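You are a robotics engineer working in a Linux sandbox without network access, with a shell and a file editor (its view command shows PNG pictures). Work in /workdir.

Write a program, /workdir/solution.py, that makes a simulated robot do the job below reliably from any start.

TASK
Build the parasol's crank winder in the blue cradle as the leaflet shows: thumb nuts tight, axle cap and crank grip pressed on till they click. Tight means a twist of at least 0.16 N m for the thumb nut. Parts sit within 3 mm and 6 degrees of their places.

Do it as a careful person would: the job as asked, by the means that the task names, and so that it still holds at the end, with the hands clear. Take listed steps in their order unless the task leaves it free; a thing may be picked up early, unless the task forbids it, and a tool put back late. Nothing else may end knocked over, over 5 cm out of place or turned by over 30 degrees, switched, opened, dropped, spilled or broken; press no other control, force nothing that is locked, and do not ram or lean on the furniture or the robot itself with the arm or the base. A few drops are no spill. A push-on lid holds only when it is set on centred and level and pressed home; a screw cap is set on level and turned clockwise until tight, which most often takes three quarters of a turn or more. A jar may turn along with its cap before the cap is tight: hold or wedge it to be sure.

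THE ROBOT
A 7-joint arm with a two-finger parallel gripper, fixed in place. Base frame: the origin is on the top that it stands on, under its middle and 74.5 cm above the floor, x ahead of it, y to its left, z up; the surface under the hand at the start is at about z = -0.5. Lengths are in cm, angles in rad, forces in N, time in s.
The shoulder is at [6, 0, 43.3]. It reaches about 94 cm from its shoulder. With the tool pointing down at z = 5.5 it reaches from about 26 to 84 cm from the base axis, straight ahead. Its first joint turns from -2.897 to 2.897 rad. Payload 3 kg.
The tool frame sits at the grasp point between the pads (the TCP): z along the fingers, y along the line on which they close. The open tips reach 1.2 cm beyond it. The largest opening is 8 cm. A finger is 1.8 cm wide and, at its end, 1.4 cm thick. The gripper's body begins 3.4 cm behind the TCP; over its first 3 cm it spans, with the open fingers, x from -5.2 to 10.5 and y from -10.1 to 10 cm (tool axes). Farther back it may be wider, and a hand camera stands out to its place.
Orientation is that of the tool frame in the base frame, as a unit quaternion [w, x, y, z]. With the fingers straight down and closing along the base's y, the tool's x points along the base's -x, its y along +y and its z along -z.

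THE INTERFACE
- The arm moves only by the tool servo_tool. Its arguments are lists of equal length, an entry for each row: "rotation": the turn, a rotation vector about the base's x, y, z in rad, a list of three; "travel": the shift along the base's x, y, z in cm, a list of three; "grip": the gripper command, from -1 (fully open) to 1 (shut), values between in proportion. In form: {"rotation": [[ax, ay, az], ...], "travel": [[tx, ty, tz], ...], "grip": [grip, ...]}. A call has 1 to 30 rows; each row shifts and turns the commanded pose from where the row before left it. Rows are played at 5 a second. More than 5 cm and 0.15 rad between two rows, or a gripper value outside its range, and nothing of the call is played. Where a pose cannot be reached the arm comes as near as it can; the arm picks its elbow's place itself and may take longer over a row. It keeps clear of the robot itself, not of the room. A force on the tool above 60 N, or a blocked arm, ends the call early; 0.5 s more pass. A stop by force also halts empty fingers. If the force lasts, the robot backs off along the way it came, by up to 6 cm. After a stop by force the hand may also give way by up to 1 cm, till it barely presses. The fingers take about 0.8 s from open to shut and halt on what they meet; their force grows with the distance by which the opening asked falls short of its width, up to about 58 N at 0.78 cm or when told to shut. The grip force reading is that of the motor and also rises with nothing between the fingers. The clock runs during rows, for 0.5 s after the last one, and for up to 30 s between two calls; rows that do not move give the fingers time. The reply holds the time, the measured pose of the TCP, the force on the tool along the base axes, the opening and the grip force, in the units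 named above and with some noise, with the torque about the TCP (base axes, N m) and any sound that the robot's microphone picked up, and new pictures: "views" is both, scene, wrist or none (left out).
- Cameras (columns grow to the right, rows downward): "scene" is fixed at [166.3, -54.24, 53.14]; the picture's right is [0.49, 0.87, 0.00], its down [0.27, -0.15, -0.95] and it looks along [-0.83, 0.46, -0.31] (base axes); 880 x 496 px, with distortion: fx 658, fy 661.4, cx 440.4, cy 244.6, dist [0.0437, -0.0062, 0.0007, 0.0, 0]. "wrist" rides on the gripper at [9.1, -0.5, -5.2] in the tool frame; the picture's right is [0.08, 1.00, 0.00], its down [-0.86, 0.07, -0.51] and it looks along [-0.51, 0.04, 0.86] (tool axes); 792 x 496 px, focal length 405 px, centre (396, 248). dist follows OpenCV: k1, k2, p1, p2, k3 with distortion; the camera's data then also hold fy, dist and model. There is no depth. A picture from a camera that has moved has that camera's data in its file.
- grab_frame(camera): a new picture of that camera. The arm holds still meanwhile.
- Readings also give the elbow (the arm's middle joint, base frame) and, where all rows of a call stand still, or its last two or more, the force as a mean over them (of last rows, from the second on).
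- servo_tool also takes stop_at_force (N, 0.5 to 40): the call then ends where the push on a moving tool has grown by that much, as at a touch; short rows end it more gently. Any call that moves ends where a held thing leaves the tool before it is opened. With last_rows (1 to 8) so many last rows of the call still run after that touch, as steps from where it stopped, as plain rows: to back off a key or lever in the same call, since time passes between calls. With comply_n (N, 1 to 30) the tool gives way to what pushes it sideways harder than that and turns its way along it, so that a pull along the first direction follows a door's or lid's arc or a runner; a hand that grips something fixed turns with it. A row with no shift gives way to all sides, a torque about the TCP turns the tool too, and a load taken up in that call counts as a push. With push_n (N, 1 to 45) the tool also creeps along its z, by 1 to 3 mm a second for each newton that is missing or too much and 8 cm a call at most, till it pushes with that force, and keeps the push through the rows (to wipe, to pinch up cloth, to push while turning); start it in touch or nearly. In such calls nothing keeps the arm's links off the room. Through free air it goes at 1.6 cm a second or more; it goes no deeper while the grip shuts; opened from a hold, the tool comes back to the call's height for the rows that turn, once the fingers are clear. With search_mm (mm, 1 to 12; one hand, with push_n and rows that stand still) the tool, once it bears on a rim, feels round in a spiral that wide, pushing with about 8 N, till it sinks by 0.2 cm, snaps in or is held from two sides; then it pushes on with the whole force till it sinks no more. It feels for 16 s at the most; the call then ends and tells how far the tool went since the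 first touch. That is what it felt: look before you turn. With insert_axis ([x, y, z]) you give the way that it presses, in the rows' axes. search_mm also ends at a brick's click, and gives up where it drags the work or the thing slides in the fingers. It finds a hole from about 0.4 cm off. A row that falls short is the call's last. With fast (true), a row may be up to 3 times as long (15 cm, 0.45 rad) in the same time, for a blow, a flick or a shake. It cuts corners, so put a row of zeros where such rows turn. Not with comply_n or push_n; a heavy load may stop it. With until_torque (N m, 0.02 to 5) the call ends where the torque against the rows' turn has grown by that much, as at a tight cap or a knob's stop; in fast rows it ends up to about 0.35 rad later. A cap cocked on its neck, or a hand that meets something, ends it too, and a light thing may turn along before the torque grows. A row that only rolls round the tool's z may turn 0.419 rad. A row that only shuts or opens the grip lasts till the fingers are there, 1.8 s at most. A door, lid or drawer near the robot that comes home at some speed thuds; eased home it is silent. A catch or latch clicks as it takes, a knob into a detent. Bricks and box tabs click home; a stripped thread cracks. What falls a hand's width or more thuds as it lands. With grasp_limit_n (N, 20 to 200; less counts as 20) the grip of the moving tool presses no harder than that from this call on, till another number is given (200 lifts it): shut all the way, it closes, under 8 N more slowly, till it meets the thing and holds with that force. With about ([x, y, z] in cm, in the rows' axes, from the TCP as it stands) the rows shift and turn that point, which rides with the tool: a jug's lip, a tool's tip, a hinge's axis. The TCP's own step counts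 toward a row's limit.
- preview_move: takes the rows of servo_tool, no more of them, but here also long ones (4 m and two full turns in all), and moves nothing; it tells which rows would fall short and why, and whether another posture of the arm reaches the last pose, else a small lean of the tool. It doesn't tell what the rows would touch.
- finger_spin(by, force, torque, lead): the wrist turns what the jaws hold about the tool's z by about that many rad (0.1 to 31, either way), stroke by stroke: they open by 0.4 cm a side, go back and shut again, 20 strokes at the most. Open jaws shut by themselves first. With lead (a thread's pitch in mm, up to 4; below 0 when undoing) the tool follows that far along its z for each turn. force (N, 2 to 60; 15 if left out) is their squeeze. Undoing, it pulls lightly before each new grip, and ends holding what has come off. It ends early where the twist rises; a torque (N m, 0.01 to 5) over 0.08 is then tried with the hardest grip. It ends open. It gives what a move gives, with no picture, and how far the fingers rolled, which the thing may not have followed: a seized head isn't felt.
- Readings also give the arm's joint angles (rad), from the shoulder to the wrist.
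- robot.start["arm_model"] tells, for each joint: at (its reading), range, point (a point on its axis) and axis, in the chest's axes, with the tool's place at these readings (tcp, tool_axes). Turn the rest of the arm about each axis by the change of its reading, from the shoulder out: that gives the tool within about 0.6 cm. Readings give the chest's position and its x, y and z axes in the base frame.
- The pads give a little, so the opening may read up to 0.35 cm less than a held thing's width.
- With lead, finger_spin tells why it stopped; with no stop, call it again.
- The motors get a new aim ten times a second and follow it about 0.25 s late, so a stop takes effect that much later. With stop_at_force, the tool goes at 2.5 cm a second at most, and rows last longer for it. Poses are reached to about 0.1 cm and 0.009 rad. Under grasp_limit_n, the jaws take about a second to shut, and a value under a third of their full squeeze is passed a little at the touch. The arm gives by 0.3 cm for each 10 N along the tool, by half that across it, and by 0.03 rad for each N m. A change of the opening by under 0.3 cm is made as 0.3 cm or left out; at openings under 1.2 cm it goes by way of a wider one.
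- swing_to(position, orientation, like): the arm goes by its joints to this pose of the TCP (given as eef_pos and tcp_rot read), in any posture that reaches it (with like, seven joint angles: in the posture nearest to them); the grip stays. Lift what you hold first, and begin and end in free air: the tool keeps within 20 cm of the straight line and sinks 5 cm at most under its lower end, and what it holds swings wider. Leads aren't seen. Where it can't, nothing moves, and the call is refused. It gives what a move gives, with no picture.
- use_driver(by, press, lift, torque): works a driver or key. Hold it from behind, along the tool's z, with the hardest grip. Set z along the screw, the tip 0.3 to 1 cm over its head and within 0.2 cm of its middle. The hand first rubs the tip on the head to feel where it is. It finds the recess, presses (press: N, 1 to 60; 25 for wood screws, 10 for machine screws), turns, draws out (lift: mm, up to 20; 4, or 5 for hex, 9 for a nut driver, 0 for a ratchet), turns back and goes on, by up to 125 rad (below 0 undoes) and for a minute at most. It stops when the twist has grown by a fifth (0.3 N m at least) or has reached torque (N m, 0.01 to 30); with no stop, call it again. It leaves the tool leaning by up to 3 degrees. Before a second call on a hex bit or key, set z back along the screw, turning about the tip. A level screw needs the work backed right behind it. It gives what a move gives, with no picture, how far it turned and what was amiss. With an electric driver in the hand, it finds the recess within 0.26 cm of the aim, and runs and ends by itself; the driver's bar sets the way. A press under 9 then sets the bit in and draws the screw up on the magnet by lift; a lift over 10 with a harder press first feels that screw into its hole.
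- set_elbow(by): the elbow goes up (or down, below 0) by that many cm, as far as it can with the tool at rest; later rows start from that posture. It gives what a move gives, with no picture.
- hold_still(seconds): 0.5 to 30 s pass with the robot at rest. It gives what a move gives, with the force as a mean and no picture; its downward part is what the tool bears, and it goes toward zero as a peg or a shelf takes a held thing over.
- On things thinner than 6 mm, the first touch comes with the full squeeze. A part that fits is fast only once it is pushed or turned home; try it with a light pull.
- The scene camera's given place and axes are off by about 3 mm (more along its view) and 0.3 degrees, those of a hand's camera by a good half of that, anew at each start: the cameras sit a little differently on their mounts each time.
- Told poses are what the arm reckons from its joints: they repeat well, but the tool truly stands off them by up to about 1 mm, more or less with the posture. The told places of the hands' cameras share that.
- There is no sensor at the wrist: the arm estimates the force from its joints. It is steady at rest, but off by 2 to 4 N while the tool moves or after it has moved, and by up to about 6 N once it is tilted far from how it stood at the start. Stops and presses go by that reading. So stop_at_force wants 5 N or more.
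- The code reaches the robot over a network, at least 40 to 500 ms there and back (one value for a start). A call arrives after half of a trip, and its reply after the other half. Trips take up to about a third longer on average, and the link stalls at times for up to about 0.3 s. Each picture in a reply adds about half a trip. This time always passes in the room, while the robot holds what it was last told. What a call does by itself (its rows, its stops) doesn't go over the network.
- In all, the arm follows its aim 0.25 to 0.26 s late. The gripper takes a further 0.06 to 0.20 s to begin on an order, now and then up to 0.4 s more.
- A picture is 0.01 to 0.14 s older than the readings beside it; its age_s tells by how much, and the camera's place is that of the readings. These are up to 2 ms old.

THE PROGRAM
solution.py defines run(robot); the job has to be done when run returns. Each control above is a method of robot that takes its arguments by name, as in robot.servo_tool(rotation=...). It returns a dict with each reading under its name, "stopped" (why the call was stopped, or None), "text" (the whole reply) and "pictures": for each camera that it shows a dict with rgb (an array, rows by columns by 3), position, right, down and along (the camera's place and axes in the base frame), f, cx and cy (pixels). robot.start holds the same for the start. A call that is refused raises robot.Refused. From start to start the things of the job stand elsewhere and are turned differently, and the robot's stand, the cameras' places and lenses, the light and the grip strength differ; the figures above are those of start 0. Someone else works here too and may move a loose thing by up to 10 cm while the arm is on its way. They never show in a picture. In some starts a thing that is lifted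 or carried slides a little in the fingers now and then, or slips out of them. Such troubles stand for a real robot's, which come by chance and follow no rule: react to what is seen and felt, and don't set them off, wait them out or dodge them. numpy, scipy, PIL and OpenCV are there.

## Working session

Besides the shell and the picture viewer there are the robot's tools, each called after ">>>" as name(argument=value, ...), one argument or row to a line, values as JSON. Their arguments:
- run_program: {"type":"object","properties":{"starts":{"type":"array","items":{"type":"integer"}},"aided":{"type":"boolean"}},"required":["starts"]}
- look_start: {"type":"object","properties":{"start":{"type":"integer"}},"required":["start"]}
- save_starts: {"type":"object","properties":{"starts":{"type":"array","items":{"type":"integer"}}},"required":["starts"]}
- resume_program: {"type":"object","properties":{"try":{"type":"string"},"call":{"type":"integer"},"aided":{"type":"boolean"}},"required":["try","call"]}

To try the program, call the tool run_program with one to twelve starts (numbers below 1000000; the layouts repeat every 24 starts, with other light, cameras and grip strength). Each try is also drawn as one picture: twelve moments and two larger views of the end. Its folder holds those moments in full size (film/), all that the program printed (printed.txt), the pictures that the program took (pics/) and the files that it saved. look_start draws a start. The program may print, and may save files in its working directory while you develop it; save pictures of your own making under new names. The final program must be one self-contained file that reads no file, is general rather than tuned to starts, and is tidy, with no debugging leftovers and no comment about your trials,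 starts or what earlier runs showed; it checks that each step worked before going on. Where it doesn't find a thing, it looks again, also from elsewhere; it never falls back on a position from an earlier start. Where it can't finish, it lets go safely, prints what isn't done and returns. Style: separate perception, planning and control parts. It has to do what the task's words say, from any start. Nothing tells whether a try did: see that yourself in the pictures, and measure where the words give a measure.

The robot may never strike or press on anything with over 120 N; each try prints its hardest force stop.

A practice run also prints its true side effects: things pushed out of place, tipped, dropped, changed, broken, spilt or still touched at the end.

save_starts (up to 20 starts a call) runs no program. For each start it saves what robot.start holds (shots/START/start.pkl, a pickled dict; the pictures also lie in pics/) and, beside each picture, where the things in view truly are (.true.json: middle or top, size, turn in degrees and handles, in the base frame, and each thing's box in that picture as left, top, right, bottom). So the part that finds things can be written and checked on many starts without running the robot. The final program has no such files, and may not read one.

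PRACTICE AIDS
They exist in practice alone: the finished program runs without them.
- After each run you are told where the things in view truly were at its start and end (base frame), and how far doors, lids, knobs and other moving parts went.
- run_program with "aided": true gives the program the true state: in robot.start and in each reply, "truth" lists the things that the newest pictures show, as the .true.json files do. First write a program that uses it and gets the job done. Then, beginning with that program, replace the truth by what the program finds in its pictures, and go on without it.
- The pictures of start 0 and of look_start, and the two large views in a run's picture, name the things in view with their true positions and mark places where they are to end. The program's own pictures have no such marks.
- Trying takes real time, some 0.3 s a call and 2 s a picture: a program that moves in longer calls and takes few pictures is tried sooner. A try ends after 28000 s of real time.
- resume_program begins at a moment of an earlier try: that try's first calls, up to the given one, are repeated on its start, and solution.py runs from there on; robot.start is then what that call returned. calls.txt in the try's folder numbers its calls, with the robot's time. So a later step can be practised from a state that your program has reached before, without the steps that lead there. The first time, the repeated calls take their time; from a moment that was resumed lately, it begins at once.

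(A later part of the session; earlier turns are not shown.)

```bash
cd /workdir && dev/brief 36
```

```text
## 036_start10
 case S 59: [23 p22] aside tilt 21
case: it slipped out of the fingers
 case S 78: [35 p26] search Search CASE .67 [76.73 34.29 -.46] r[.2 .1 79.3]
[37 p28] aside tilt 7
 axle S 189: [100 p43] measure .22 .26 moved [-2.19 .06 -.09] tilt 2.31 low .38
[100 p43] forget AXLE
axle: it is not where it was seen
 axle S 195: [104 p46] search Search AXLE 1
[104 p46] search FallenSearch AXLE 1
[108 p51] search Search AXLE 1
[113 p55] search FallenSearch AXLE 1
[133 p66] search Search AXLE .43 [23.66 36.42 .03] r[-92.7 -4.6 -42.4]
[135 p68] measure .28 .33 moved [1.29 .86 .01] tilt 90.02 low -.02
[135 p68] forget AXLE
axle: it is not where it was seen
 axle S 279: [143 p71] search Search AXLE .51 [23.41 32.07 -.04] r[-92.7 -4.7 -42.3]
[147 p73] measure .73 .86 moved [.39 .54 -.27] tilt 89.96 low -.36
axle: the fingers can't get at it
 axle S 301: axle: the fingers can't get at it
 axle S 307: [151 p77] measure .16 .42 moved [-.12 -.61 .35] tilt 78.96 low -.78
[151 p77] forget AXLE
axle: it is not where it was seen
 axle S 313: [157 p80] search Search AXLE 1
[157 p80] search FallenSearch AXLE 1
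[163 p85] search Search AXLE .40 [29.06 44.2 .05] r[3.9 -105.8 93.6]
[167 p87] measure .67 .79 moved [.15 .11 -.45] tilt 90.09 low -.46
axle: the fingers can't get at it
 axle S 348: [169 p89] measure .29 .77 moved [-.17 -.33 .01] tilt 90.02 low -.45
[169 p89] forget AXLE
axle: it is not where it was seen
 axle S 354: [174 p92] search Search AXLE .43 [23.24 33.98 -.06] r[-92.7 -4.8 -42.2]
[176 p94] measure .44 .52 moved [-.21 -.51 .13] tilt 89.15 low -.11
axle: the fingers can't get at it
Stopped: gave up on the axle. Not fitted: ['axle', 'spool', 'ratchet wheel', 'pawl', 'hood', 'first thumb nut', 'second thumb nut', 'upper bush', 'crank arm', 'axle cap', 'crank grip']
 withdrawal S 371: real 541 cpu 130 pics 94

## 036_start12
 case S 62: [26 p22] aside tilt 28
 case S 85: [51 p27] held .47 1350 [.03 -.01 -.01] r[.4 -.1 -.2]
 lower bush S 121: [61 p31] measure .01 .04 moved [1.72 1.37 -.02] tilt .01 low .00
[61 p31] forget BUSH
lower bush: it is not where it was seen
 lower bush S 127: [65 p34] search Search BUSH .67 [43. -2.63 -.87] r[-.1 . -11.2]
 spool S 217: [126 p50] held .70 535 [.04 .04 .56] r[-.1 -.3 .6]
 hood S 324: [184 p67] aside tilt 14
 hood S 348: [204 p72] held .25 871 [.1 -. .02] r[.4 -.6 -.1]
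 first thumb nut S 381: [250 p78] tighten 2.06 .18
[255 p78] tighten .09 .16
[260 p78] tighten .06 .38
[264 p80] host CASE .32 313 [-.01 .02 .05] r[. . -.3]
 second thumb nut S 447: [274 p84] host CASE .37 293 [-.01 -.01 .] r[. . .2]
[299 p84] tighten 2.25 .24
[303 p86] host CASE .35 382 [.04 -. .03] r[. -. -.4]
 upper bush S 501: [306 p88] aside tilt 7
 crank arm S 576: [357 p97] aside tilt 14
 crank grip S 676: [418 p112] aside tilt 0
 crank grip S 699: [443 p117] held .64 240 [.17 .04 -.02] r[.2 -3. -.8]
 crank's turn S 748: The winder is built.
 withdrawal S 748: real 1332 cpu 127 pics 119
  call 413 heard: snap;  call 461 heard: snap;
## 036_start14
 case S 59: [29 p24] held .40 1147 [-.04 -. -.05] r[. -.1 -.]
 axle S 141: [76 p34] measure .30 .35 moved [.01 .05 .06] tilt .09 low .53
[76 p34] forget AXLE
axle: it is not where it was seen
 axle S 147: [79 p37] search Search AXLE 1
[79 p37] search FallenSearch AXLE 1
[83 p42] search Search AXLE 1
[88 p46] search FallenSearch AXLE 1
[105 p56] search Search AXLE 1
axle: it was not found
 axle S 219: [107 p58] guide .08 .09 [-.02 -.42 1.3] r[-.9 -1.3 7.5]
[112 p61] search Search AXLE 1
[114 p63] measure .41 .49 moved [.03 .06 .1] tilt .06 low .56
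 spool S 265: [129 p69] aside tilt 14
 hood S 380: [193 p90] aside tilt 7
 hood S 401: [213 p95] held .48 696 [. -.02 -.03] r[.1 -.3 .1]
 first thumb nut S 436: [249 p101] twirled .80 12
[253 p101] tighten .19 -.03
[258 p101] tighten 2.86 .00
[263 p101] tighten 2.10 .00
[268 p101] tighten .46 .11
[273 p101] tighten .06 .37
 second thumb nut S 505: [308 p107] twirled .78 12
[312 p107] tighten 2.86 .04
[317 p107] tighten 2.47 .19
[322 p107] tighten .09 .36
 crank arm S 616: [361 p117] aside tilt 28
 crank arm S 640: [376 p120] measure .41 .49 moved [-.01 .02 -.03] tilt .41 low .00
 crank grip S 716: [423 p132] aside tilt 0
 crank grip S 736: [434 p135] measure .69 .69 moved [1.29 -.38 .03] tilt 83.34 low .11
 crank's turn S 780: [461 p139] swing 2.23
The winder is built.
 withdrawal S 780: real 1602 cpu 171 pics 139
  call 418 heard: snap;  call 458 heard: snap;
## 036_start5
 case S 70: [30 p24] aside tilt 7
 lower bush S 133: [69 p33] measure .49 .49 moved [-.04 -.02 -.12] tilt .11 low .03
[96 p37] host CASE .39 3650 [.06 -.05 -.01] r[-. . .1]
 pawl S 277: pawl: it slipped out of the fingers
 pawl S 296: [168 p61] search Search PAWL .62 [32.96 -27.63 -.53] r[. -. 127.8]
pawl: it slipped out of the fingers
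 pawl S 323: [182 p67] search Search PAWL .60 [33.49 -27.3 -.53] r[. -. 118.4]
 hood S 371: [219 p77] held .08 909 [.03 .01 -.02] r[-.5 -.5 .]
[219 p77] host CASE .27 87 [.02 .08 .] r[. -. -.5]
[225 p77] lowered [.4 .08 7.7] drop .80 False | [226 p77] searched [.94 .69 6.86]
[227 p77] pushed [1.55 .76 6.42] False
[229 p78] held .09 890 [.04 -.11 .01] r[-1.1 -.5 .7]
[229 p78] host CASE .39 95 [.04 .02 .] r[. -. -.1]
[235 p78] lowered [.02 -. 4.25] drop .80 False | [236 p78] searched [.6 .07 3.27]
[237 p78] pushed [.77 .11 3.29] False
hood: it does not go on
 hood S 416: [242 p78] down [.03 -.01 1.]
[246 p80] measure .67 .67 moved [-.02 .25 -.93] tilt .32 low .04
[257 p82] lowered [.05 .06 4.16] drop .80 False | [258 p82] searched [.21 -.04 4.15]
[259 p82] pushed [.53 -.23 3.79] False
[261 p83] held .22 845 [.03 .01 -.03] r[-1.1 1.8 -.3]
[267 p83] lowered [.11 .05 3.75] drop .90 False | [268 p83] searched [.21 .12 3.57]
[269 p83] pushed [.61 .07 3.41] False
hood: it does not go on
 hood S 461: [291 p87] lowered [.06 .06 4.17] drop .80 False | [292 p87] searched [.01 -.29 4.17]
[293 p87] pushed [.31 -.54 3.83] False
[295 p88] held .40 847 [-.02 -.03 -.06] r[-1.3 1.5 .2]
[301 p88] lowered [.08 -.02 3.82] drop .90 False | [302 p88] searched [.18 .09 3.68]
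[303 p88] pushed [.6 .11 3.55] False
hood: it does not go on
 hood S 508: [312 p90] measure .52 .52 moved [.06 .05 -.26] tilt .67 low -.10
[325 p92] lowered [.08 .01 3.94] drop .80 False | [326 p92] searched [.41 .54 3.55]
[327 p92] pushed [.92 .27 3.34] False
[329 p93] held .18 850 [-.02 -.01 -.01] r[-.6 1.6 .1]
[335 p93] lowered [.06 .04 3.81] drop .80 False | [336 p93] searched [.12 -.26 3.36]
[337 p93] pushed [.53 -.2 3.28] False
hood: it does not go on
 hood S 555: [342 p93] down [.03 -.04 .32]
[346 p95] measure .52 .52 moved [.09 .01 -.34] tilt 1.24 low -.14
[356 p97] lowered [.05 . 3.9] drop .80 False | [357 p97] searched [.09 -.04 3.75]
[358 p97] pushed [.65 -.25 3.03] False
[360 p98] held .14 838 [. -.03 -.03] r[-1.6 .6 -.8]
[360 p98] host CASE .39 95 [.06 . .] r[. -. -.1]
[362 p98] lowered [.23 .07 3.16] drop .80 False | [363 p98] searched [.38 .27 3.11]
[364 p98] pushed [.94 .57 2.65] False
hood: it does not go on
 hood S 595: [369 p98] down [-.01 -.12 .46]
[375 p100] measure .50 .50 moved [-.46 -.25 -.42] tilt 1.68 low -.14
[383 p102] host CASE .39 76 [-.12 -.05 -.] r[-. -. .3]
[385 p102] lowered [.18 .09 3.45] drop .70 False | [386 p102] searched [.32 .55 3.11]
[387 p102] pushed [.82 .44 2.53] False
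[389 p103] held .15 836 [-.02 .03 -.02] r[-.6 1.4 -1.3]
[389 p103] host CASE .39 122 [.04 .01 .] r[. -. -.]
[396 p103] lowered [.16 -.14 2.35] drop .80 False | [397 p103] searched [.49 .07 1.76]
[398 p103] pushed [.5 .1 1.73] False
hood: it does not go on
 hood S 642: hood: it slipped out of the fingers
 hood S 647: [406 p103] down [. -.01 1.52]
[410 p105] measure .21 .21 moved [-1.74 -.24 -.22] tilt .54 low 1.27
[410 p105] forget HOOD
hood: it is not where it was seen
Stopped: gave up on the hood. Not fitted: ['hood', 'first thumb nut', 'second thumb nut', 'upper bush', 'crank arm', 'axle cap', 'crank grip']
 withdrawal S 660: real 1377 cpu 129 pics 105

## 036_start7
 case S 66: [36 p25] held .21 1443 [.05 .04 .1] r[.1 .9 -.8]
[42 p25] lowered [-.03 .04 1.11] drop .00 False | [43 p25] searched [-.11 -.05 .2]
[44 p25] pushed [-.08 -.04 .19] False
 ratchet wheel S 214: [119 p47] aside tilt 28
 pawl S 280: pawl: it slipped out of the fingers
 pawl S 297: [158 p60] search Search PAWL .63 [26.57 50.8 -.03] r[. . 24.4]
[160 p62] aside tilt 7
pawl: it slipped out of the fingers
 pawl S 325: [170 p66] search Search PAWL .59 [26.79 50.37 -.04] r[. . 15.5]
 hood S 371: [194 p74] aside tilt 7
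hood: it slipped out of the fingers
 hood S 389: [205 p78] search Search HOOD .52 [22.1 70.92 .14] r[-1.3 -1.3 -145.9]
[207 p80] aside tilt 14
[218 p81] down [-.02 . .38]
 hood S 423: [222 p83] measure .72 .72 moved [.08 -.14 -.28] tilt .29 low .02
 first thumb nut S 458: [269 p91] twirled .81 12
[273 p91] tighten 2.40 -.02
[278 p91] tighten 2.86 .02
[283 p91] tighten 1.89 .16
[288 p91] tighten .23 .47
 second thumb nut S 525: [295 p95] measure .52 .52 moved [.52 -.55 -.02] tilt .09 low .07
[295 p95] aside tilt 14
[301 p96] closed 2.21 want 2.32 [-.24 .18 -.05] r[-.2 .1 -.1]
 second thumb nut S 548: [338 p100] tighten 2.86 .05
[343 p100] tighten 2.86 -.07
[348 p100] tighten 1.15 .32
 upper bush S 609: [357 p104] measure .60 .60 moved [.93 -.97 -.04] tilt .19 low .02
 crank grip S 731: [456 p126] host CRANK .65 384 [-.03 .08 .1] r[2.1 .8 .2]
 crank's turn S 774: The winder is built.
 withdrawal S 774: real 1324 cpu 229 pics 126
  call 201 heard: thud;  call 425 heard: snap;  call 453 heard: snap;
## 036_start8
 lower bush S 96: [46 p28] aside tilt 14
lower bush: it slipped out of the fingers
 lower bush S 113: [59 p32] search Search BUSH .60 [49.32 44.39 .58] r[50.2 40.7 43.]
[61 p34] aside tilt 21
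 lower bush S 149: lower bush: it slipped out of the fingers
 lower bush S 166: [84 p40] guide .09 .23 [.19 .1 -.19] r[.1 -1.9 6.1]
[89 p43] search Search BUSH .58 [46.74 36.82 1.18] r[179.7 9.5 .]
[93 p45] aside tilt 28
 lower bush S 211: [109 p48] measure .24 .24 moved [1.7 -.65 -.32] tilt 62.88 low -.16
[109 p48] forget BUSH
lower bush: it is not where it was seen
 lower bush S 218: [112 p51] search Search BUSH .60 [49.94 44.61 -.22] r[. . -4.8]
 axle S 270: [142 p59] measure .39 .46 moved [.02 -.08 .09] tilt .19 low .49
 spool S 306: [164 p65] measure .48 .48 moved [-.09 -.01 -.13] tilt .45 low -.08
 pawl S 370: [200 p77] aside tilt 21
 hood S 432: [237 p88] held .48 636 [.11 -.01 .17] r[-. -.4 .]
 first thumb nut S 465: [280 p94] tighten .15 .28
 second thumb nut S 518: [318 p100] tighten .15 .28
[322 p102] check .59 .59 [-.02 -.11 -.17] r[. -. .] free .63 [-. -.11 -.2] r[.6 -.5 8.]
 upper bush S 571: [324 p104] aside tilt 21
 crank arm S 638: [368 p113] aside tilt 14
 crank arm S 662: crank arm: it slipped out of the fingers
 crank arm S 682: [397 p120] search Search CRANK .51 [43.37 -6.85 -.19] r[.1 .1 -21.6]
 axle cap S 728: [419 p128] aside tilt 35
 axle cap S 751: axle cap: it slipped out of the fingers
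 axle cap S 769: [445 p135] search Search CAP .49 [39.58 37.25 .06] r[-.1 -. 1.7]
[447 p137] aside tilt 21
 axle cap S 801: [459 p140] measure .67 .67 moved [.35 .47 .02] tilt 90.11 low .04
[459 p140] aside tilt 21
 axle cap S 823: [472 p143] measure .77 .77 moved [.32 .19 -.11] tilt .17 low .08
 crank grip S 854: [489 p149] aside tilt 28
crank grip: it slipped out of the fingers
 crank grip S 873: [501 p153] search Search GRIP .72 [59.01 51.39 .64] r[-33.5 105.5 -122.3]
[536 p159] host CRANK .56 307 [.05 -.13 .17] r[-1.3 .7 -.6]
 crank's turn S 933: The winder is built.
 withdrawal S 933: real 1363 cpu 180 pics 159
  call 482 heard: snap;  call 533 heard: snap;
```

```bash
cd /workdir && grep -n "passed its limit" -B6 -A3 runs/036_start12/calls_log.txt | cut -c1-330; echo; grep -n "passed its limit" -B3 -A1 runs/036_start14/calls_log.txt | cut -c1-300
```

```text
124-86 servo_ 308.7 [0.02, -0.0, 0.08]  -> [49.29, -19.4, 4.46] F [-1.1, 0.2, 1.2] Tz -0.06 op 1.85 0.1
125-87 servo_ 310.8 [0.0, 0.0, -1.1] {'stop_at_force': 6} -> [49.36, -19.39, 3.77] F [-1.0, 0.4, 0.7] Tz -0.01 op 1.85 0.7 stopped in row 6: the force on the tool changed by as much as was asked; the commanded pose now lies on the row's line, as far along as the tool got
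126-88 servo_ 312.5 [0.0, 0.0, -4.0] {'stop_at_force': 15} -> [49.36, -19.39, 3.75] F [-0.7, 0.0, 0.0] Tz 0.02 op 1.85 0.1 stopped in row 4: the force on the tool changed by as much as was asked; the commanded pose now lies on the row's line, as far along as the tool got
127-89 servo_ 314.7 [0.0, 0.0, -4.0] {'stop_at_force': 28} -> [49.38, -19.4, 3.73] F [-0.2, 0.1, 0.4] Tz 0.0 op 1.85 0.1 stopped in row 7: the force on the tool changed by as much as was asked; the commanded pose now lies on the row's line, as far along as the tool got
128-90 servo_ 317.5 [0.0, 0.0, -4.0] {'stop_at_force': 40} -> [49.34, -19.42, 3.46] F [-2.3, -0.1, 1.0] Tz -0.1 op 1.85 0.0 stopped in row 10: the force on the tool changed by as much as was asked; the commanded pose now lies on the row's line, as far along as the tool got
129-91 servo_ 319.6 [0.0, 0.0, -4.0] {'stop_at_force': 40} -> [49.37, -19.4, 3.37] F [-2.2, 0.0, 0.2] Tz 0.0 op 1.85 0.0 stopped in row 6: the force on the tool changed by as much as was asked; the commanded pose now lies on the row's line, as far along as the tool got
130:92 servo_ 321.8 [0.0, 0.0, -4.0] {'stop_at_force': 40} -> [49.39, -19.38, 3.29] F [-3.1, 3.5, 15.1] Tz -0.1 op 1.85 0.1 stops so far: 1, the hardest at 152 N stopped in row 6: the force on the tool passed its limit at 152 N (the readings are from after the stop); the commanded pose is now the measured one
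131-93 servo_ 324.4 [0.0, 0.0, -4.0] {'stop_at_force': 40} -> [49.4, -19.39, 3.31] F [-0.6, 1.2, 0.0] Tz 0.05 op 1.85 0.1 stops so far: 1, the hardest at 152 N stopped in row 6: the force on the tool changed by as much as was asked; the commanded pose now lies on the row's line, as far along as the tool got
132-94 servo_ 325.6 [-0.07, -0.03, 1.34]  -> [49.31, -19.45, 4.53] F [-1.8, 1.2, -0.8] Tz -0.12 op 1.85 0.2 stops so far: 1, the hardest at 152 N
133-95 servo_ 327.8 [0.0, -0.0, 1.5] {'stop_at_force': 14} -> [49.33, -19.42, 6.11] F [-1.5, 0.2, 0.1] Tz -0.06 op 8.01 0.1 stops so far: 1, the hardest at 152 N

97-67 servo_ 228.1 [0.0, 0.0, -4.0] {'stop_at_force': 15} -> [29.27, -46.46, 4.09] F [-0.7, -0.5, 0.7] Tz 0.05 op 1.81 0.0 stopped in row 5: the force on the tool changed by as much as was asked; the commanded pose now lies on the row's line, as far along as the tool got
98-68 servo_ 230.4 [0.0, 0.0, -4.0] {'stop_at_force': 28} -> [29.3, -46.44, 4.08] F [-2.3, 6.0, 13.2] Tz 0.02 op 1.81 0.1 stopped in row 7: the force on the tool changed by as much as was asked; the commanded pose now lies on the row's line, as far along as the tool got
99-69 servo_ 233.1 [0.0, 0.0, -4.0] {'stop_at_force': 40} -> [29.27, -46.42, 4.08] F [-1.4, 2.8, 4.4] Tz -0.1 op 1.81 0.6 stopped in row 9: the force on the tool changed by as much as was asked; the commanded pose now lies on the row's line, as far along as the tool got
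100:70 servo_ 234.4 [0.0, 0.0, -4.0] {'stop_at_force': 40} -> [29.29, -46.45, 4.08] F [-0.9, 0.7, 3.2] Tz -0.04 op 1.81 0.1 stops so far: 1, the hardest at 65 N stopped in row 3: the force on the tool passed its limit at 65 N (the readings are from after the stop); the commanded pose is now the meas
101-71 servo_ 235.6 [-0.0, -0.04, 1.35]  -> [29.22, -46.52, 5.44] F [-0.1, 0.3, -1.2] Tz -0.09 op 1.81 0.0 stops so far: 1, the hardest at 65 N
--
462-349 servo_ 1119.3 [-0.0, 0.0, -0.4]  -> [29.2, -46.56, 12.84] F [0.0, 0.5, -0.3] Tz -0.01 op 1.76 0.1 stops so far: 1, the hardest at 65 N
463-350 servo_ 1123.7 [0.0, 0.0, -3.6] {'stop_at_force': 6} -> [29.21, -46.57, 9.31] F [0.8, 0.4, 2.2] Tz 0.01 op 1.77 0.3 stops so far: 1, the hardest at 65 N
464-351 servo_ 1125.4 [0.0, 0.0, -4.0] {'stop_at_force': 15} -> [29.22, -46.6, 9.27] F [0.3, 0.5, 1.5] Tz -0.06 op 1.76 0.0 stops so far: 1, the hardest at 65 N stopped in row 4: the force on the tool changed by as much as was asked; the commanded pose now lies on the row's line, as far along as the
465:352 servo_ 1127.3 [0.0, 0.0, -4.0] {'stop_at_force': 28} -> [29.18, -46.61, 9.27] F [-0.9, -0.1, 2.4] Tz -0.07 op 1.76 0.0 stops so far: 2, the hardest at 65 N stopped in row 6: the force on the tool passed its limit at 60 N (the readings are from after the stop); the commanded pose is now the m
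466-353 servo_ 1130.0 [0.0, 0.0, -4.0] {'stop_at_force': 40} -> [29.26, -46.68, 9.26] F [-0.6, -0.1, 3.2] Tz 0.0 op 1.76 0.1 stops so far: 2, the hardest at 65 N stopped in row 9: the force on the tool changed by as much as was asked; the commanded pose now lies on the row's line, as far along as th
467:354 servo_ 1132.0 [0.0, 0.0, -4.0] {'stop_at_force': 40} -> [29.37, -46.8, 9.26] F [-0.3, 0.1, 6.7] Tz 0.04 op 1.76 0.0 stops so far: 3, the hardest at 76 N stopped in row 6: the force on the tool passed its limit at 76 N (the readings are from after the stop); the commanded pose is now the meas
468-355 servo_ 1133.7 [-0.16, 0.2, 3.82]  -> [29.19, -46.57, 13.04] F [-0.5, 0.7, 1.6] Tz -0.13 op 1.76 0.1 stops so far: 3, the hardest at 76 N
```

```bash
cd /workdir && cat src/c_fit.py src/d_find.py
```

```text
# ======================================================================================
# Perception: matching drawings to pictures
# ======================================================================================

HUES = {  # hue from, hue to (degrees), least saturation
    "red": (-35, 29, 0.3), "wood": (18, 52, 0.18), "brass": (35, 72, 0.35),
    "green": (95, 165, 0.16), "blue": (-175, -100, 0.2)}


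class Mount:
    """How a camera truly sits, against its told pose."""

    def __init__(self):
        self.error = Pose()


class View:
    """A picture, its camera, and the bodies (such as fingers) known to stand in it."""

    DIRECTIONS = 12

    def __init__(self, picture, mount, tool=None, blockers=()):
        self.rgb = np.ascontiguousarray(picture["rgb"], np.uint8)
        axes = np.column_stack([picture[name] for name in ("right", "down", "along")])
        self.told = Pose(Rotation.from_matrix(axes).as_matrix(), picture["position"])
        self.focal = np.array([picture["f"], picture.get("fy", picture["f"])], float)
        self.centre = np.array([picture["cx"], picture["cy"]], float) - 0.5
        self.distortion = np.array(picture.get("dist", (0, 0)), float)[:2]
        self.size = np.array(self.rgb.shape[1::-1])
        self.mount, self.tool, self.blockers = mount, tool, list(blockers)
        self._edge_maps = {}

    @property
    def pose(self):
        return self.told @ self.mount.error

    def to_camera(self, points):
        pose = self.pose
        return (np.asarray(points, float) - pose.t) @ pose.R

    def project(self, points):
        seen = self.to_camera(points)
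        flat = np.clip(seen[..., :2] / np.maximum(seen[..., 2:], 1e-3), -20, 20)
        r2 = (flat ** 2).sum(-1, keepdims=True)
        return flat * (1 + r2 * (self.distortion[0] + np.minimum(r2, 1) * self.distortion[1])) * self.focal + self.centre

    def at_height(self, pixels, z):
        """Where the rays through these pixels come down to a height."""
        flat = (np.asarray(pixels, float) - self.centre) / self.focal
        r2 = (flat ** 2).sum(-1, keepdims=True)
        flat = flat / (1 + r2 * (self.distortion[0] + r2 * self.distortion[1]))
        pose = self.pose
        rays = np.concatenate([flat, np.ones_like(r2)], -1) @ pose.R.T
        return pose.t + rays * (z - pose.t[2]) / np.minimum(rays[..., 2:], -1e-3)

    def frames(self, pixels, margin=4):
        return ((pixels >= margin) & (pixels <= self.size - 1 - margin)).all(-1)

    def pixel_size(self, point):
        return max(self.to_camera(point)[2], 3.0) / self.focal[0]

    def shows(self, points, bodies=()):
        """Which points are in the picture and not hidden."""
        points, eye = np.atleast_2d(points), self.pose.t
        shown = self.frames(self.project(points))
        rays = unit(points - eye)
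        for body in bodies:
            offset = body.middle - eye
            near = np.flatnonzero(shown & (offset @ offset - (rays @ offset) ** 2 < body.radius ** 2))
            if len(near):
                shown[near] = ~body.shape.hides(body.local(points[near]), body.local(eye))
        return shown

    def covered_by(self, bodies, margin=4):
        """A mask of the pixels that these bodies take up."""
        mask = np.zeros(self.rgb.shape[:2], np.uint8)
        for body in bodies:
            for solid in body.shape.solids:
                corners = body(solid.rings.reshape(-1, 3))
                corners = corners[self.to_camera(corners)[:, 2] > 1]
                if len(corners) > 2:
                    cv2.fillConvexPoly(mask, cv2.convexHull(np.round(self.project(corners)).astype(np.int32)), 1)
        return cv2.dilate(mask, np.ones((2 * margin + 1,) * 2, np.uint8))

    @cached_property
    def paints(self):
        """For each paint, how much each pixel looks like it (0 to 255), judged against the grey of the table."""
        colour = np.log(cv2.GaussianBlur(self.rgb, (0, 0), 0.8) + np.float32(8))
        tint = cv2.transform(colour, np.array([[1, -0.5, -0.5], [0, 0.866, -0.866], [1 / 3] * 3], np.float32))
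        coarse = np.ascontiguousarray(tint[4::8, 4::8])
        grey = np.zeros(2)
        for reach in (0.35, 0.2, 0.12):
            plain = np.linalg.norm(coarse[..., :2] - grey, axis=2) < reach
            grey = np.median(coarse[plain][:, :2], axis=0) if plain.any() else grey
        chroma = tint[..., :2] - grey.astype(np.float32)
        hue, saturation = np.arctan2(chroma[..., 1], chroma[..., 0]) / DEG, np.linalg.norm(chroma, axis=2)
        masks = {paint: (hue > low) & (hue < high) & (saturation > least) for paint, (low, high, least) in HUES.items()}
        table = np.where(plain, coarse[..., 2], np.percentile(coarse[..., 2], 60))
        lightness = tint[..., 2] - cv2.resize(ndimage.median_filter(table, 21), tuple(self.size))
        masks["black"] = np.clip(-lightness / 0.25 - 0.4, 0, 1) * (saturation < 0.2)
        edgy = cv2.morphologyEx(self.edge_maps(2).max(0), cv2.MORPH_CLOSE, np.ones((11, 11), np.uint8))
        masks["pale"] = np.clip(edgy / 160, 0, 1) * (saturation < 0.25)
        return {paint: (255 * mask).astype(np.uint8) for paint, mask in masks.items()}

    @cached_property
    def gradients(self):
        """Colour slopes along columns and rows, in units of the picture's grain."""
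        mix = np.array([[0.33, 0.45, 0.22], [0.5, -0.5, 0], [0.22, 0.22, -0.44]], np.float32)
        image = cv2.GaussianBlur(cv2.transform(np.log(self.rgb + np.float32(30)), mix), (0, 0), 0.8)
        across = cv2.Scharr(image, cv2.CV_32F, 1, 0) / 32
        down = cv2.Scharr(image, cv2.CV_32F, 0, 1) / 32
        grain = max(1.5 * float(np.median(np.linalg.norm(across[::3, ::3], axis=2))), 0.002)
        return across / grain, down / grain

    def edge_maps(self, slack):
        """For each direction, how sure an edge lies within `slack` pixels (0 to 255)."""
        if slack not in self._edge_maps:
            across, down = self.gradients
            xx, xy, yy = (np.einsum("ijk,ijk->ij", a, b) for a, b in ((across, across), (across, down), (down, down)))
            xx, xy, yy = (cv2.GaussianBlur(a, (0, 0), 0.7) for a in (xx, xy, yy))
            strength = np.sqrt(np.sqrt((xx - yy) ** 2 + 4 * xy ** 2))
            ridge = np.maximum(strength - cv2.blur(strength, (9, 9)) * 0.7, 0)
            sure = ridge ** 2 / (ridge ** 2 + 2.0 ** 2)
            direction = np.round(np.arctan2(2 * xy, xx - yy) / (2 * np.pi) * 256).astype(int).astype(np.uint8)
            maps = []
            for k in range(self.DIRECTIONS):
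                off = wrap((np.arange(256) / 256 - k / self.DIRECTIONS) * np.pi, np.pi)
                layer = sure * cv2.LUT(direction, (255 * np.exp(-0.5 * (off / (15 * DEG)) ** 2)).astype(np.float32))
                disc = cv2.getStructuringElement(cv2.MORPH_ELLIPSE, (2 * slack + 1,) * 2)
                maps.append(cv2.GaussianBlur(cv2.dilate(layer.astype(np.uint8), disc), (0, 0), 0.5 * slack + 0.2))
            self._edge_maps[slack] = np.array(maps)
        return self._edge_maps[slack]


class Contour:
    """The points of a body's edges that a view should show."""

    def __init__(self, body, view, others=(), spacing=2.5):
        self.view = view
        self.edge, self.share = body.shape.contour(
            body.local(view.pose.t), spacing * view.pixel_size(body.middle) / body.scale)
        start, end = body.shape.edges[self.edge, 0], body.shape.edges[self.edge, 1]
        points = start + (end - start) * self.share[:, None]
        blockers = [blocker for blocker in view.blockers if blocker.shape is not body.shape]
        shown = view.shows(body(points), [body, *others, *blockers]) if len(points) else np.zeros(0, bool)
        self.edge, self.share, self.points = self.edge[shown], self.share[shown], points[shown]
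        self.pixels = view.project(body(self.points))
        self.tangents = unit(view.project(body(self.points + 0.01 * unit(end - start)[shown])) - self.pixels)
        self.normals = self.tangents[:, ::-1] * (1, -1)

    def __len__(self):
        return len(self.points)

    def find_edges(self, reach):
        """The picture's strongest edges across the contour: their offsets in pixels, and strengths."""
        steps = np.arange(-reach, reach + 0.01, 0.5)
        line = self.pixels[:, None] + self.normals[:, None] * steps[:, None]
        across, down = (
            sum(cv2.remap(slopes, (line + self.tangents[:, None] * side).astype(np.float32), None, cv2.INTER_CUBIC)
                for side in (-1.2, 0, 1.2)) / 3
            for slopes in self.view.gradients)

        def slope(way):
            return np.linalg.norm(across * way[:, None, :1] + down * way[:, None, 1:], axis=2)

        strength = slope(self.normals)
        before, here, after = strength[:, :-2], strength[:, 1:-1], strength[:, 2:]
        peak = (here > before) & (here >= after) & (here > 2 * slope(self.tangents)[:, 1:-1])
        offsets = steps[1:-1] + 0.25 * (before - after) / np.minimum(before - 2 * here + after, -1e-9)
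        best = np.argsort(-here * peak, axis=1)[:, :4]
        return np.take_along_axis(offsets * peak, best, 1), np.take_along_axis(here * peak, best, 1)

    def match(self, reach, tolerance):
        """For each point, the offset to its likeliest edge and how much that counts (0 to 1)."""
        offsets, strengths = self.find_edges(reach)
        best = np.argmax(strengths / (1 + (offsets / (1.5 * tolerance)) ** 2) ** 2, axis=1)[:, None]
        offset, strength = (np.take_along_axis(a, best, 1)[:, 0] for a in (offsets, strengths))
        return offset, strength ** 4 / (strength ** 4 + 3.0 ** 4) / (1 + (offset / (2 * tolerance)) ** 2) ** 2

    def pull(self, world_points):
        """How the offset across the contour grows, in pixels, as each point moves in the base frame."""
        seen = self.view.to_camera(world_points)
        flat = self.normals * self.view.focal / seen[:, 2:]
        return np.c_[flat, -(flat * seen[:, :2]).sum(1) / seen[:, 2]] @ self.view.pose.R.T


def paint_share(body, views, others=()):
    """How much of what the views should show of a body has its paint."""
    points, values = body(body.shape.bulk), []
    for view in views:
        blockers = [blocker for blocker in view.blockers if blocker.shape is not body.shape]
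        columns, rows = np.round(view.project(points[view.shows(points, [*others, *blockers])])).astype(int).T
        values.extend(view.paints[body.shape.paint][rows, columns] / 255)
    return float(np.mean(values)) if values else 0.0


def leeway(shift=1.0, height=0.03, tilt=0.0, turn=0.3, size=0.0):
    """How far a fit may expect a body to be off: shifts, turns and size, as standard deviations."""
    return np.maximum([shift, shift, height, tilt, tilt, turn, size], 1e-5)


class Fit:
    """A body's pose refined until its edges lie on those of the pictures.

    With `mount`, the error of that camera's seat is refined along with it; the views must then be
    from well-spread tool poses, each of which may be a little off by itself.
    """

    PIXEL_NOISE = 1.5
    MOUNT_LEEWAY = np.repeat([0.05, 0.15 * DEG], 3)
    POSTURE_LEEWAY = 0.0012  # for each cm between the tool and the body

    def __init__(self, body, views, freedom, others=(), mount=None, axes=None, tolerances=(3, 2, 1.2, 0.8, 0.6, 0.6)):
        self.body, self.views, self.others, self.mount = body, views, others, mount
        self.axes = np.eye(3) if axes is None else axes
        spread = np.array(freedom, float)
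        if mount:
            distances = [np.linalg.norm(view.tool.t - body.middle) for view in views]
            spread = np.r_[spread, self.MOUNT_LEEWAY, self.POSTURE_LEEWAY * np.repeat(distances, 3)]
        self.moved = np.zeros(len(spread))
        for tolerance in tolerances:
            rows, offsets, weights = self._measure(tolerance)
            self.count = len(weights)
            self.support = float(weights.mean()) if self.count else 0.0
            weights = weights / self.PIXEL_NOISE ** 2
            covariance = np.linalg.inv((rows.T * weights) @ rows + np.diag(spread ** -2))
            self._apply(covariance @ ((rows.T * weights) @ offsets - self.moved / spread ** 2))

    @cached_property
    def score(self):
        """How sure it is, by edges and by paint, that the body is there (0 to 1)."""
        in_sight = self.count * self.views[0].pixel_size(self.body.middle) / self.body.radius / 2
        painted = min(0.4 + 1.2 * paint_share(self.body, self.views, self.others), 1.0)
        mirrors = self.body.shape.paint == "pale"  # bare metal takes on the colours round it
        return self.support * min(1.0, in_sight) * (0.85 if mirrors else painted)

    def _measure(self, tolerance):
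        rows, offsets, weights = [np.zeros((0, len(self.moved)))], [[]], [[]]
        for k, view in enumerate(self.views):
            own = slice(13 + 3 * k, 16 + 3 * k)
            body = self.body.moved_to(self.body.pose.shifted(self.moved[own])) if self.mount else self.body
            contour = Contour(body, view, self.others)
            if len(contour) < 5:
                continue
            offset, weight = contour.match(2 * tolerance + 2, tolerance)
            points = body(contour.points)
            pull, arms = contour.pull(points), points - body.middle
            row = np.zeros((len(contour), len(self.moved)))
            row[:, :7] = np.c_[pull @ self.axes, np.cross(arms, pull) @ self.axes,
                               ((points - body.pose.t) * pull).sum(1)]
            if self.mount:
                seen_pull = pull @ view.pose.R
                row[:, 7:13] = -np.c_[seen_pull, np.cross(view.to_camera(points), seen_pull)]
                row[:, own] = pull
            rows.append(row), offsets.append(offset), weights.append(weight)
        return np.concatenate(rows), np.concatenate(offsets), np.concatenate(weights)

    def _apply(self, step):
        self.moved += step
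        pose = self.body.pose.turned(self.axes @ step[3:6], about=self.body.middle).shifted(self.axes @ step[:3])
        self.body = Body(self.body.shape, pose, self.body.scale * (1 + step[6]))
        if self.mount:
            self.mount.error = self.mount.error @ Pose(rotation(step[10:13]), step[7:10])


def sweep(guesses, views, span, others=(), keep=3, slack=2, along=(X_AXIS, Y_AXIS)):
    """Slides each guessed body along these directions by up to `span`; gives the best (score, body) pairs."""
    pixel = min(view.pixel_size(guesses[0].middle) for view in views)
    marks = np.arange(-span, span + 1e-9, max(slack * pixel, span / 25))
    shifts = np.array(list(itertools.product(marks - marks.mean(), repeat=len(along))))
    found = []
    for body in guesses:
        total, count = np.zeros(len(shifts)), 0
        for view in views:
            contour = Contour(body, view, others, spacing=max(2.0, body.radius / view.pixel_size(body.middle) / 9))
            if len(contour) < 8:
                continue
            slide = shifts @ (view.project(body.middle + along) - view.project(body.middle))
            layer = np.round(np.arctan2(contour.normals[:, 1], contour.normals[:, 0]) / np.pi * View.DIRECTIONS)
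            spots = np.round(contour.pixels).astype(int) @ (1, view.size[0])
            spots += layer.astype(int) % View.DIRECTIONS * view.size.prod()
            steps = np.round(slide).astype(int) @ (1, view.size[0])
            total += view.edge_maps(slack).take(spots[:, None] + steps, mode="clip").sum(0)
            count += len(contour)
        best = np.argmax(total)
        found.append((total[best] / 255 / (count + 5), body.moved_to(body.pose.shifted(shifts[best] @ along))))
    return sorted(found, key=lambda pair: -pair[0])[:keep]
# ======================================================================================
# Perception: finding things on the table
# ======================================================================================

TABLE_GUESS = -0.5
LYING, LEANING = leeway(height=0.06, tilt=0.005), leeway(height=0.5, tilt=0.2)


def best_fit(guesses, views, freedom, others=(), **options):
    return max((Fit(guess, views, freedom, others, **options) for guess in guesses), key=lambda fit: fit.support)


def pin_down(guesses, views, span, others=(), freedom=LYING):
    """The best fit among guesses that may be off by `span` and by a few degrees."""
    if span > 1:
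        guesses, span = [body for _, body in sweep(guesses, views, span, others, keep=4, slack=3)], 0.5
    shape = guesses[0].shape
    turns = np.array([-1, 0, 1]) * min(0.12 / shape.radius, 0.1)
    guesses = [body.moved_to(body.pose.turned(UP * turn, about=body.middle)) for body in guesses for turn in turns]
    return best_fit([body for _, body in sweep(guesses, views, span, others)], views, freedom, others)


def all_turns(shape, scale, rests, at, step=0.35):
    """A body at a place in each of these rests, turned all round by steps of about so many cm at its rim."""
    bodies = []
    for rest in rests:
        folds = shape.folds if abs(rest.axis[2]) > 0.99 else 1
        count = int(np.clip(2 * np.pi * shape.radius / step, 24, 90) / folds) if folds else 1
        bodies += [Body(shape, Pose.at(*at, 2 * np.pi * k / count / max(folds, 1)) @ Pose(rest.R, rest.t * scale), scale)
                   for k in range(count)]
    return bodies


def measure(body, views, others):
    """The best fit to close pictures of a thing that lies about where this body does, on whichever face."""
    at, span = (*body.middle[:2], body.lowest), 0.8 + 0.2 * body.radius
    fit = max((pin_down(all_turns(body.shape, body.scale, [rest], at), views, span, others, LYING)
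               for rest in body.shape.rests), key=lambda fit: fit.score + 0.03 * (fit.body.tilt < 0.1))
    leaning = pin_down([body, fit.body], views, 0.5, others, LEANING)
    return leaning if leaning.score > fit.score + 0.06 else fit


def measure_held(body, view, others):
    """The fit of a part between the fingers, where it may have slid or swung."""
    axes, pads = view.tool.R, view.tool([0, 0, 0.4])
    options = dict(axes=axes, tolerances=(5, 3, 2, 1.2, 0.8, 0.6))
    fit = Fit(body, [view], [0.1, 0.05, 0.05, 0.01, 0.03, 0.05, 0.005], others, **options)
    swung = [body.moved_to(body.pose.turned(axes[:, 1] * angle * DEG, pads)) for angle in range(-30, 31, 3)]
    guesses = [guess for _, guess in sweep(swung, [view], 1.0, others, keep=5, slack=3, along=axes.T[::2])]
    slid = best_fit(guesses, [view], [0.3, 0.05, 0.3, 0.02, 0.1, 0.1, 1e-5], others, **options)
    return slid if slid.support > max(fit.support + 0.1, 0.4) else fit


def seat_camera(views, sideways):
    """Shifts the wrist camera's seat until the fingers show where they are; gives the shift (tool frame)."""
    across = (-0.3, 0, 0.3) if sideways else (0,)
    shifts = []
    for view in views:
        fingers = view.blockers[0]
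        guesses = [fingers.moved_to(view.tool @ Pose(t=shift))
                   for shift in itertools.product(across, across, (-0.3, -0.15, 0, 0.15, 0.3))]
        fit = best_fit(guesses, [view], leeway(shift=0.3 if sideways else 0.03, height=0.3, turn=0),
                       axes=view.tool.R, tolerances=(5, 3, 2, 1, 0.7))
        shifts.append(-view.tool.inv(fit.body.pose.t))
    shift = np.median(shifts, axis=0)
    view.mount.error = view.mount.error @ Pose(t=view.pose.R.T @ view.tool.R @ shift)
    return shift


def blue_patches(view, height):
    """The blue patches of a picture as rectangles at a height: pose, length and width, the largest first."""
    _, labels, stats, _ = cv2.connectedComponentsWithStats(view.paints["blue"])
    for k in np.argsort(-stats[1:, cv2.CC_STAT_AREA])[:5] + 1:
        points = view.at_height(np.argwhere(labels == k)[:, ::-1], height)
        (x, y), (a, b), angle = cv2.minAreaRect(points[:, :2].astype(np.float32))
        yield Pose.at(x, y, height - PLATE_TOP, (angle + 90 * (a < b)) * DEG), max(a, b), min(a, b)


def find_cradle(views, table):
    """The cradle, which also gives the table's height and the size of all parts; None if it isn't seen."""
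    size = CRADLE.high - CRADLE.low
    guesses = [Body(CRADLE, pose, length / size[0] - 0.01)
               for view in views for rise in (-0.6, 0, 0.6)
               for pose, length, width in blue_patches(view, table + rise + PLATE_TOP)
               if abs(length / size[0] - 1) < 0.2 and abs(width / size[1] - length / size[0]) < 0.12]
    if not guesses:
        return None
    guesses = [body for _, body in sweep(guesses, views, 0.6, keep=5)]
    fit = best_fit(guesses, views, leeway(height=1.0, size=0.05), tolerances=(4, 3, 2, 1.5, 1, 0.8))
    return fit.body if fit.support > 0.3 else None


def calibrate(cradle, views):
    """Refines the wrist camera's seat and the cradle together, from views all round it."""
    cradle = Fit(cradle, views, leeway(height=0.5, size=0.05), mount=views[0].mount).body
    shift = seat_camera(views, sideways=False)
    return Fit(cradle.moved_to(cradle.pose.shifted(-UP * shift[2])), views, leeway(height=0.5, size=0.05),
               mount=views[0].mount, tolerances=(1, 0.6, 0.6)).body


def find_leaflet(views, cradle):
    """The leaflet, which stands facing one long side of the cradle; None if it isn't seen."""
    guesses = [Body(LEAFLET, cradle.pose @ Pose.at(yaw=side + yaw) @ Pose.at(x, y), size)
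               for side in (0, np.pi) for yaw in np.arange(-18, 19, 4) * DEG
               for x in (-9, -3, 3, 9) for y in (16, 22) for size in (0.95, 1.02, 1.09, 1.16)]
    guesses = [body for _, body in sweep(guesses, views, 4, keep=8, slack=5)]
    fit = best_fit(guesses, views, leeway(shift=3, size=0.1), tolerances=(8, 6, 4, 3, 2, 1.5, 1))
    return fit.body if fit.support > 0.35 else None


def refine_leaflet(leaflet, views):
    return Fit(leaflet, views, leeway(height=1, size=0.05), tolerances=(5, 3, 2, 1)).body


class Scene:
    """What is known of the table: the fixed things, the loose parts, and those already built in."""

    def __init__(self):
        self.cradle = self.leaflet = None
        self.loose, self.built = [], []
        self.mirages = []  # bodies that are known not to be there

    @property
    def table(self):
        return self.cradle.pose.t[2] if self.cradle else TABLE_GUESS

    @property
    def scale(self):
        return self.cradle.scale

    def bodies(self, but=()):
        return [b for b in (self.cradle, self.leaflet, *self.loose, *self.built) if b and b not in but]

    def fixed(self, shape):
        return next(body for body in (self.cradle, *self.built) if body.shape is shape)

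    def table_outline(self):
        """Points that are surely on the table, whose edges run about along the leaflet's, judged by what is on it."""
        points = self.leaflet.pose.inv([np.zeros(3), *[body.middle for body in self.bodies()]])
        low, high = points.min(0), points.max(0)
        corners = [(side, depth + 0.08 * abs(side - across), 0)
                   for across, depth, _ in points for side in (0.9 * low[0], 0.9 * high[0])]
        return list(self.leaflet.pose([*points, *corners]))

    def admits(self, body):
        """Whether a body could be there: not inside known ones, nor where it was looked for in vain."""
        points = body(body.shape.bulk)
        return (sum(other.shape.holds(other.local(points)).mean() for other in self.around(body)) < 0.15
                and all(np.linalg.norm(m.middle - body.middle) > 1.5 for m in self.mirages if m.shape is body.shape))

    def replace(self, old, new):
        self.cradle = new if old is self.cradle else self.cradle
        self.loose, self.built = ([new if b is old else b for b in bodies] for bodies in (self.loose, self.built))
        return new

    def around(self, body):
        """The other bodies that may hide a part of this one."""
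        return [b for b in self.bodies([body]) if flat_distance(b.middle, body.middle) < b.radius + body.radius + 8]


class Search:
    """Finds things that lie on the table: paint tells where to look, edges tell what lies there."""

    CELL = 0.25
    HEIGHTS = (0.6,)

    def __init__(self, views, scene, centre, reach, possible):
        self.views, self.scene, self.possible = views, scene, possible
        marks = np.arange(-reach, reach, self.CELL)
        z, x, y = np.meshgrid(scene.table + np.array(self.HEIGHTS), centre[0] + marks, centre[1] + marks, indexing="ij")
        self.grid = np.stack([x, y, z], -1).reshape(-1, len(marks), 3)
        self.pixels = [view.project(self.grid).astype(np.float32) for view in views]
        self.weights = [np.float32(np.minimum(40 / np.linalg.norm(self.grid - view.pose.t, axis=2), 1.5) ** 3)
                        for view in views]

    def ignored(self, shape):
        """The bodies whose pixels say nothing about where the shape is."""
        return self.scene.bodies()

    def spots(self, shape, count):
        """The places, best first, where most views show the shape's paint."""
        votes, weights = 0, 0.15
        for view, pixels, weight in zip(self.views, self.pixels, self.weights):
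            free = 1 - view.covered_by([*self.ignored(shape), *view.blockers])
            weight = weight * cv2.remap(free, pixels, None, cv2.INTER_NEAREST)
            votes += weight * cv2.remap(view.paints[shape.paint], pixels, None, cv2.INTER_LINEAR) / 255
            weights += weight
        width, votes = min(shape.high[:2] - shape.low[:2]) / self.CELL, votes / weights
        votes = cv2.GaussianBlur(votes, (0, 0), 0.3 * width) - 0.6 * cv2.GaussianBlur(votes, (0, 0), width)
        layers, apart = votes.reshape(len(self.HEIGHTS), -1, votes.shape[1]), int(1.5 * width)
        peaks = votes == ndimage.maximum_filter(layers, (3, apart, apart)).reshape(votes.shape)
        peaks &= (votes > 0.08) & self.possible(self.grid)
        return self.grid[peaks][np.argsort(-votes[peaks])[:count]]

    def sightings(self, shape, count):
        """For each likely spot: the spot, the nearest views that show it, and the bodies round it."""
        known = self.scene.bodies()
        for spot in self.spots(shape, count):
            views = [view for view in self.views if view.shows(spot, [*known, *view.blockers])[0]
                     and view.frames(view.project(spot), 0.6 * shape.radius / view.pixel_size(spot))]
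            if views:
                yield (spot, sorted(views, key=lambda view: view.pixel_size(spot))[:4],
                       [body for body in known if flat_distance(body.middle, spot) < body.radius + 8])

    def fits(self, shape):
        sightings = list(self.sightings(shape, 8))
        for rests, (spot, views, near) in itertools.product((shape.rests[:1], shape.rests[1:]), sightings):
            guesses = all_turns(shape, self.scene.scale, rests, (*spot[:2], self.scene.table))
            yield pin_down(guesses, views, 0.2 + 0.85 * shape.radius, near)

    def find(self, shape, least=0.34, sure=0.47):
        """The best fit of a shape where nothing is known to be, or None."""
        found = None
        for fit in self.fits(shape):
            score = fit.score * (1 if len(fit.views) > 1 else 0.8)
            if score > least and self.possible(fit.body.middle) and self.scene.admits(fit.body):
                least, found = score, fit
            if least >= sure:
                break
        return found


class FallenSearch(Search):
    """Finds a thing that has come to lie on or against others."""

    HEIGHTS = (0.8, 1.6, 2.4, 3.4, 4.6, 5.8, 7.0, 8.4, 10.0)

    def ignored(self, shape):
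        return [body for body in self.scene.bodies() if body.shape.paint in (shape.paint, None)]

    def fits(self, shape):
        for spot, views, near in self.sightings(shape, 4):
            if not near:
                continue
            guesses = [body.moved_to(body.pose.shifted(spot - body.middle))
                       for body in all_turns(shape, self.scene.scale, shape.leanings, spot, step=1.2)]
            guesses = [body for _, body in sweep(guesses, views[:1], 0.7 * shape.radius, near, keep=60, slack=3)]
            sight = unit(spot - views[0].pose.t)
            guesses = [body for _, body in sweep(guesses, views, 2.5, near, keep=12, slack=3, along=[sight])]
            yield max((Fit(body, views, LEANING, near, tolerances=(6, 4, 3, 2, 1.2, 0.8, 0.6)) for body in guesses),
                      key=lambda fit: fit.score)
```

```bash
cd /workdir; grep -l "push_n" runs/*/calls_log.txt | head -30; grep -h "push_n" runs/*/calls_log.txt | grep -v search_mm | cut -c1-400 | head -20
```

```text
runs/014_start11/calls_log.txt
runs/025_start0/calls_log.txt
runs/026_start13/calls_log.txt
runs/026_start3/calls_log.txt
runs/030_start13/calls_log.txt
runs/030_start3/calls_log.txt
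runs/031_start1/calls_log.txt
runs/031_start35/calls_log.txt
runs/032_start8/calls_log.txt
runs/032_start9/calls_log.txt
runs/036_start5/calls_log.txt
runs/036_start7/calls_log.txt
327 servo_ 977.0 [0.0, 0.0, 0.0] {'push_n': 45} -> [57.1, 12.36, 10.99] F [-12.21, -3.91, 39.82] Tz -0.17 op 0.0 39.7
361 servo_ 1061.1 [0.0, 0.0, 0.0] {'push_n': 45} -> [62.6, 11.97, 12.84] F [-10.65, -3.15, 39.53] Tz -0.16 op 0.0 41.5
```

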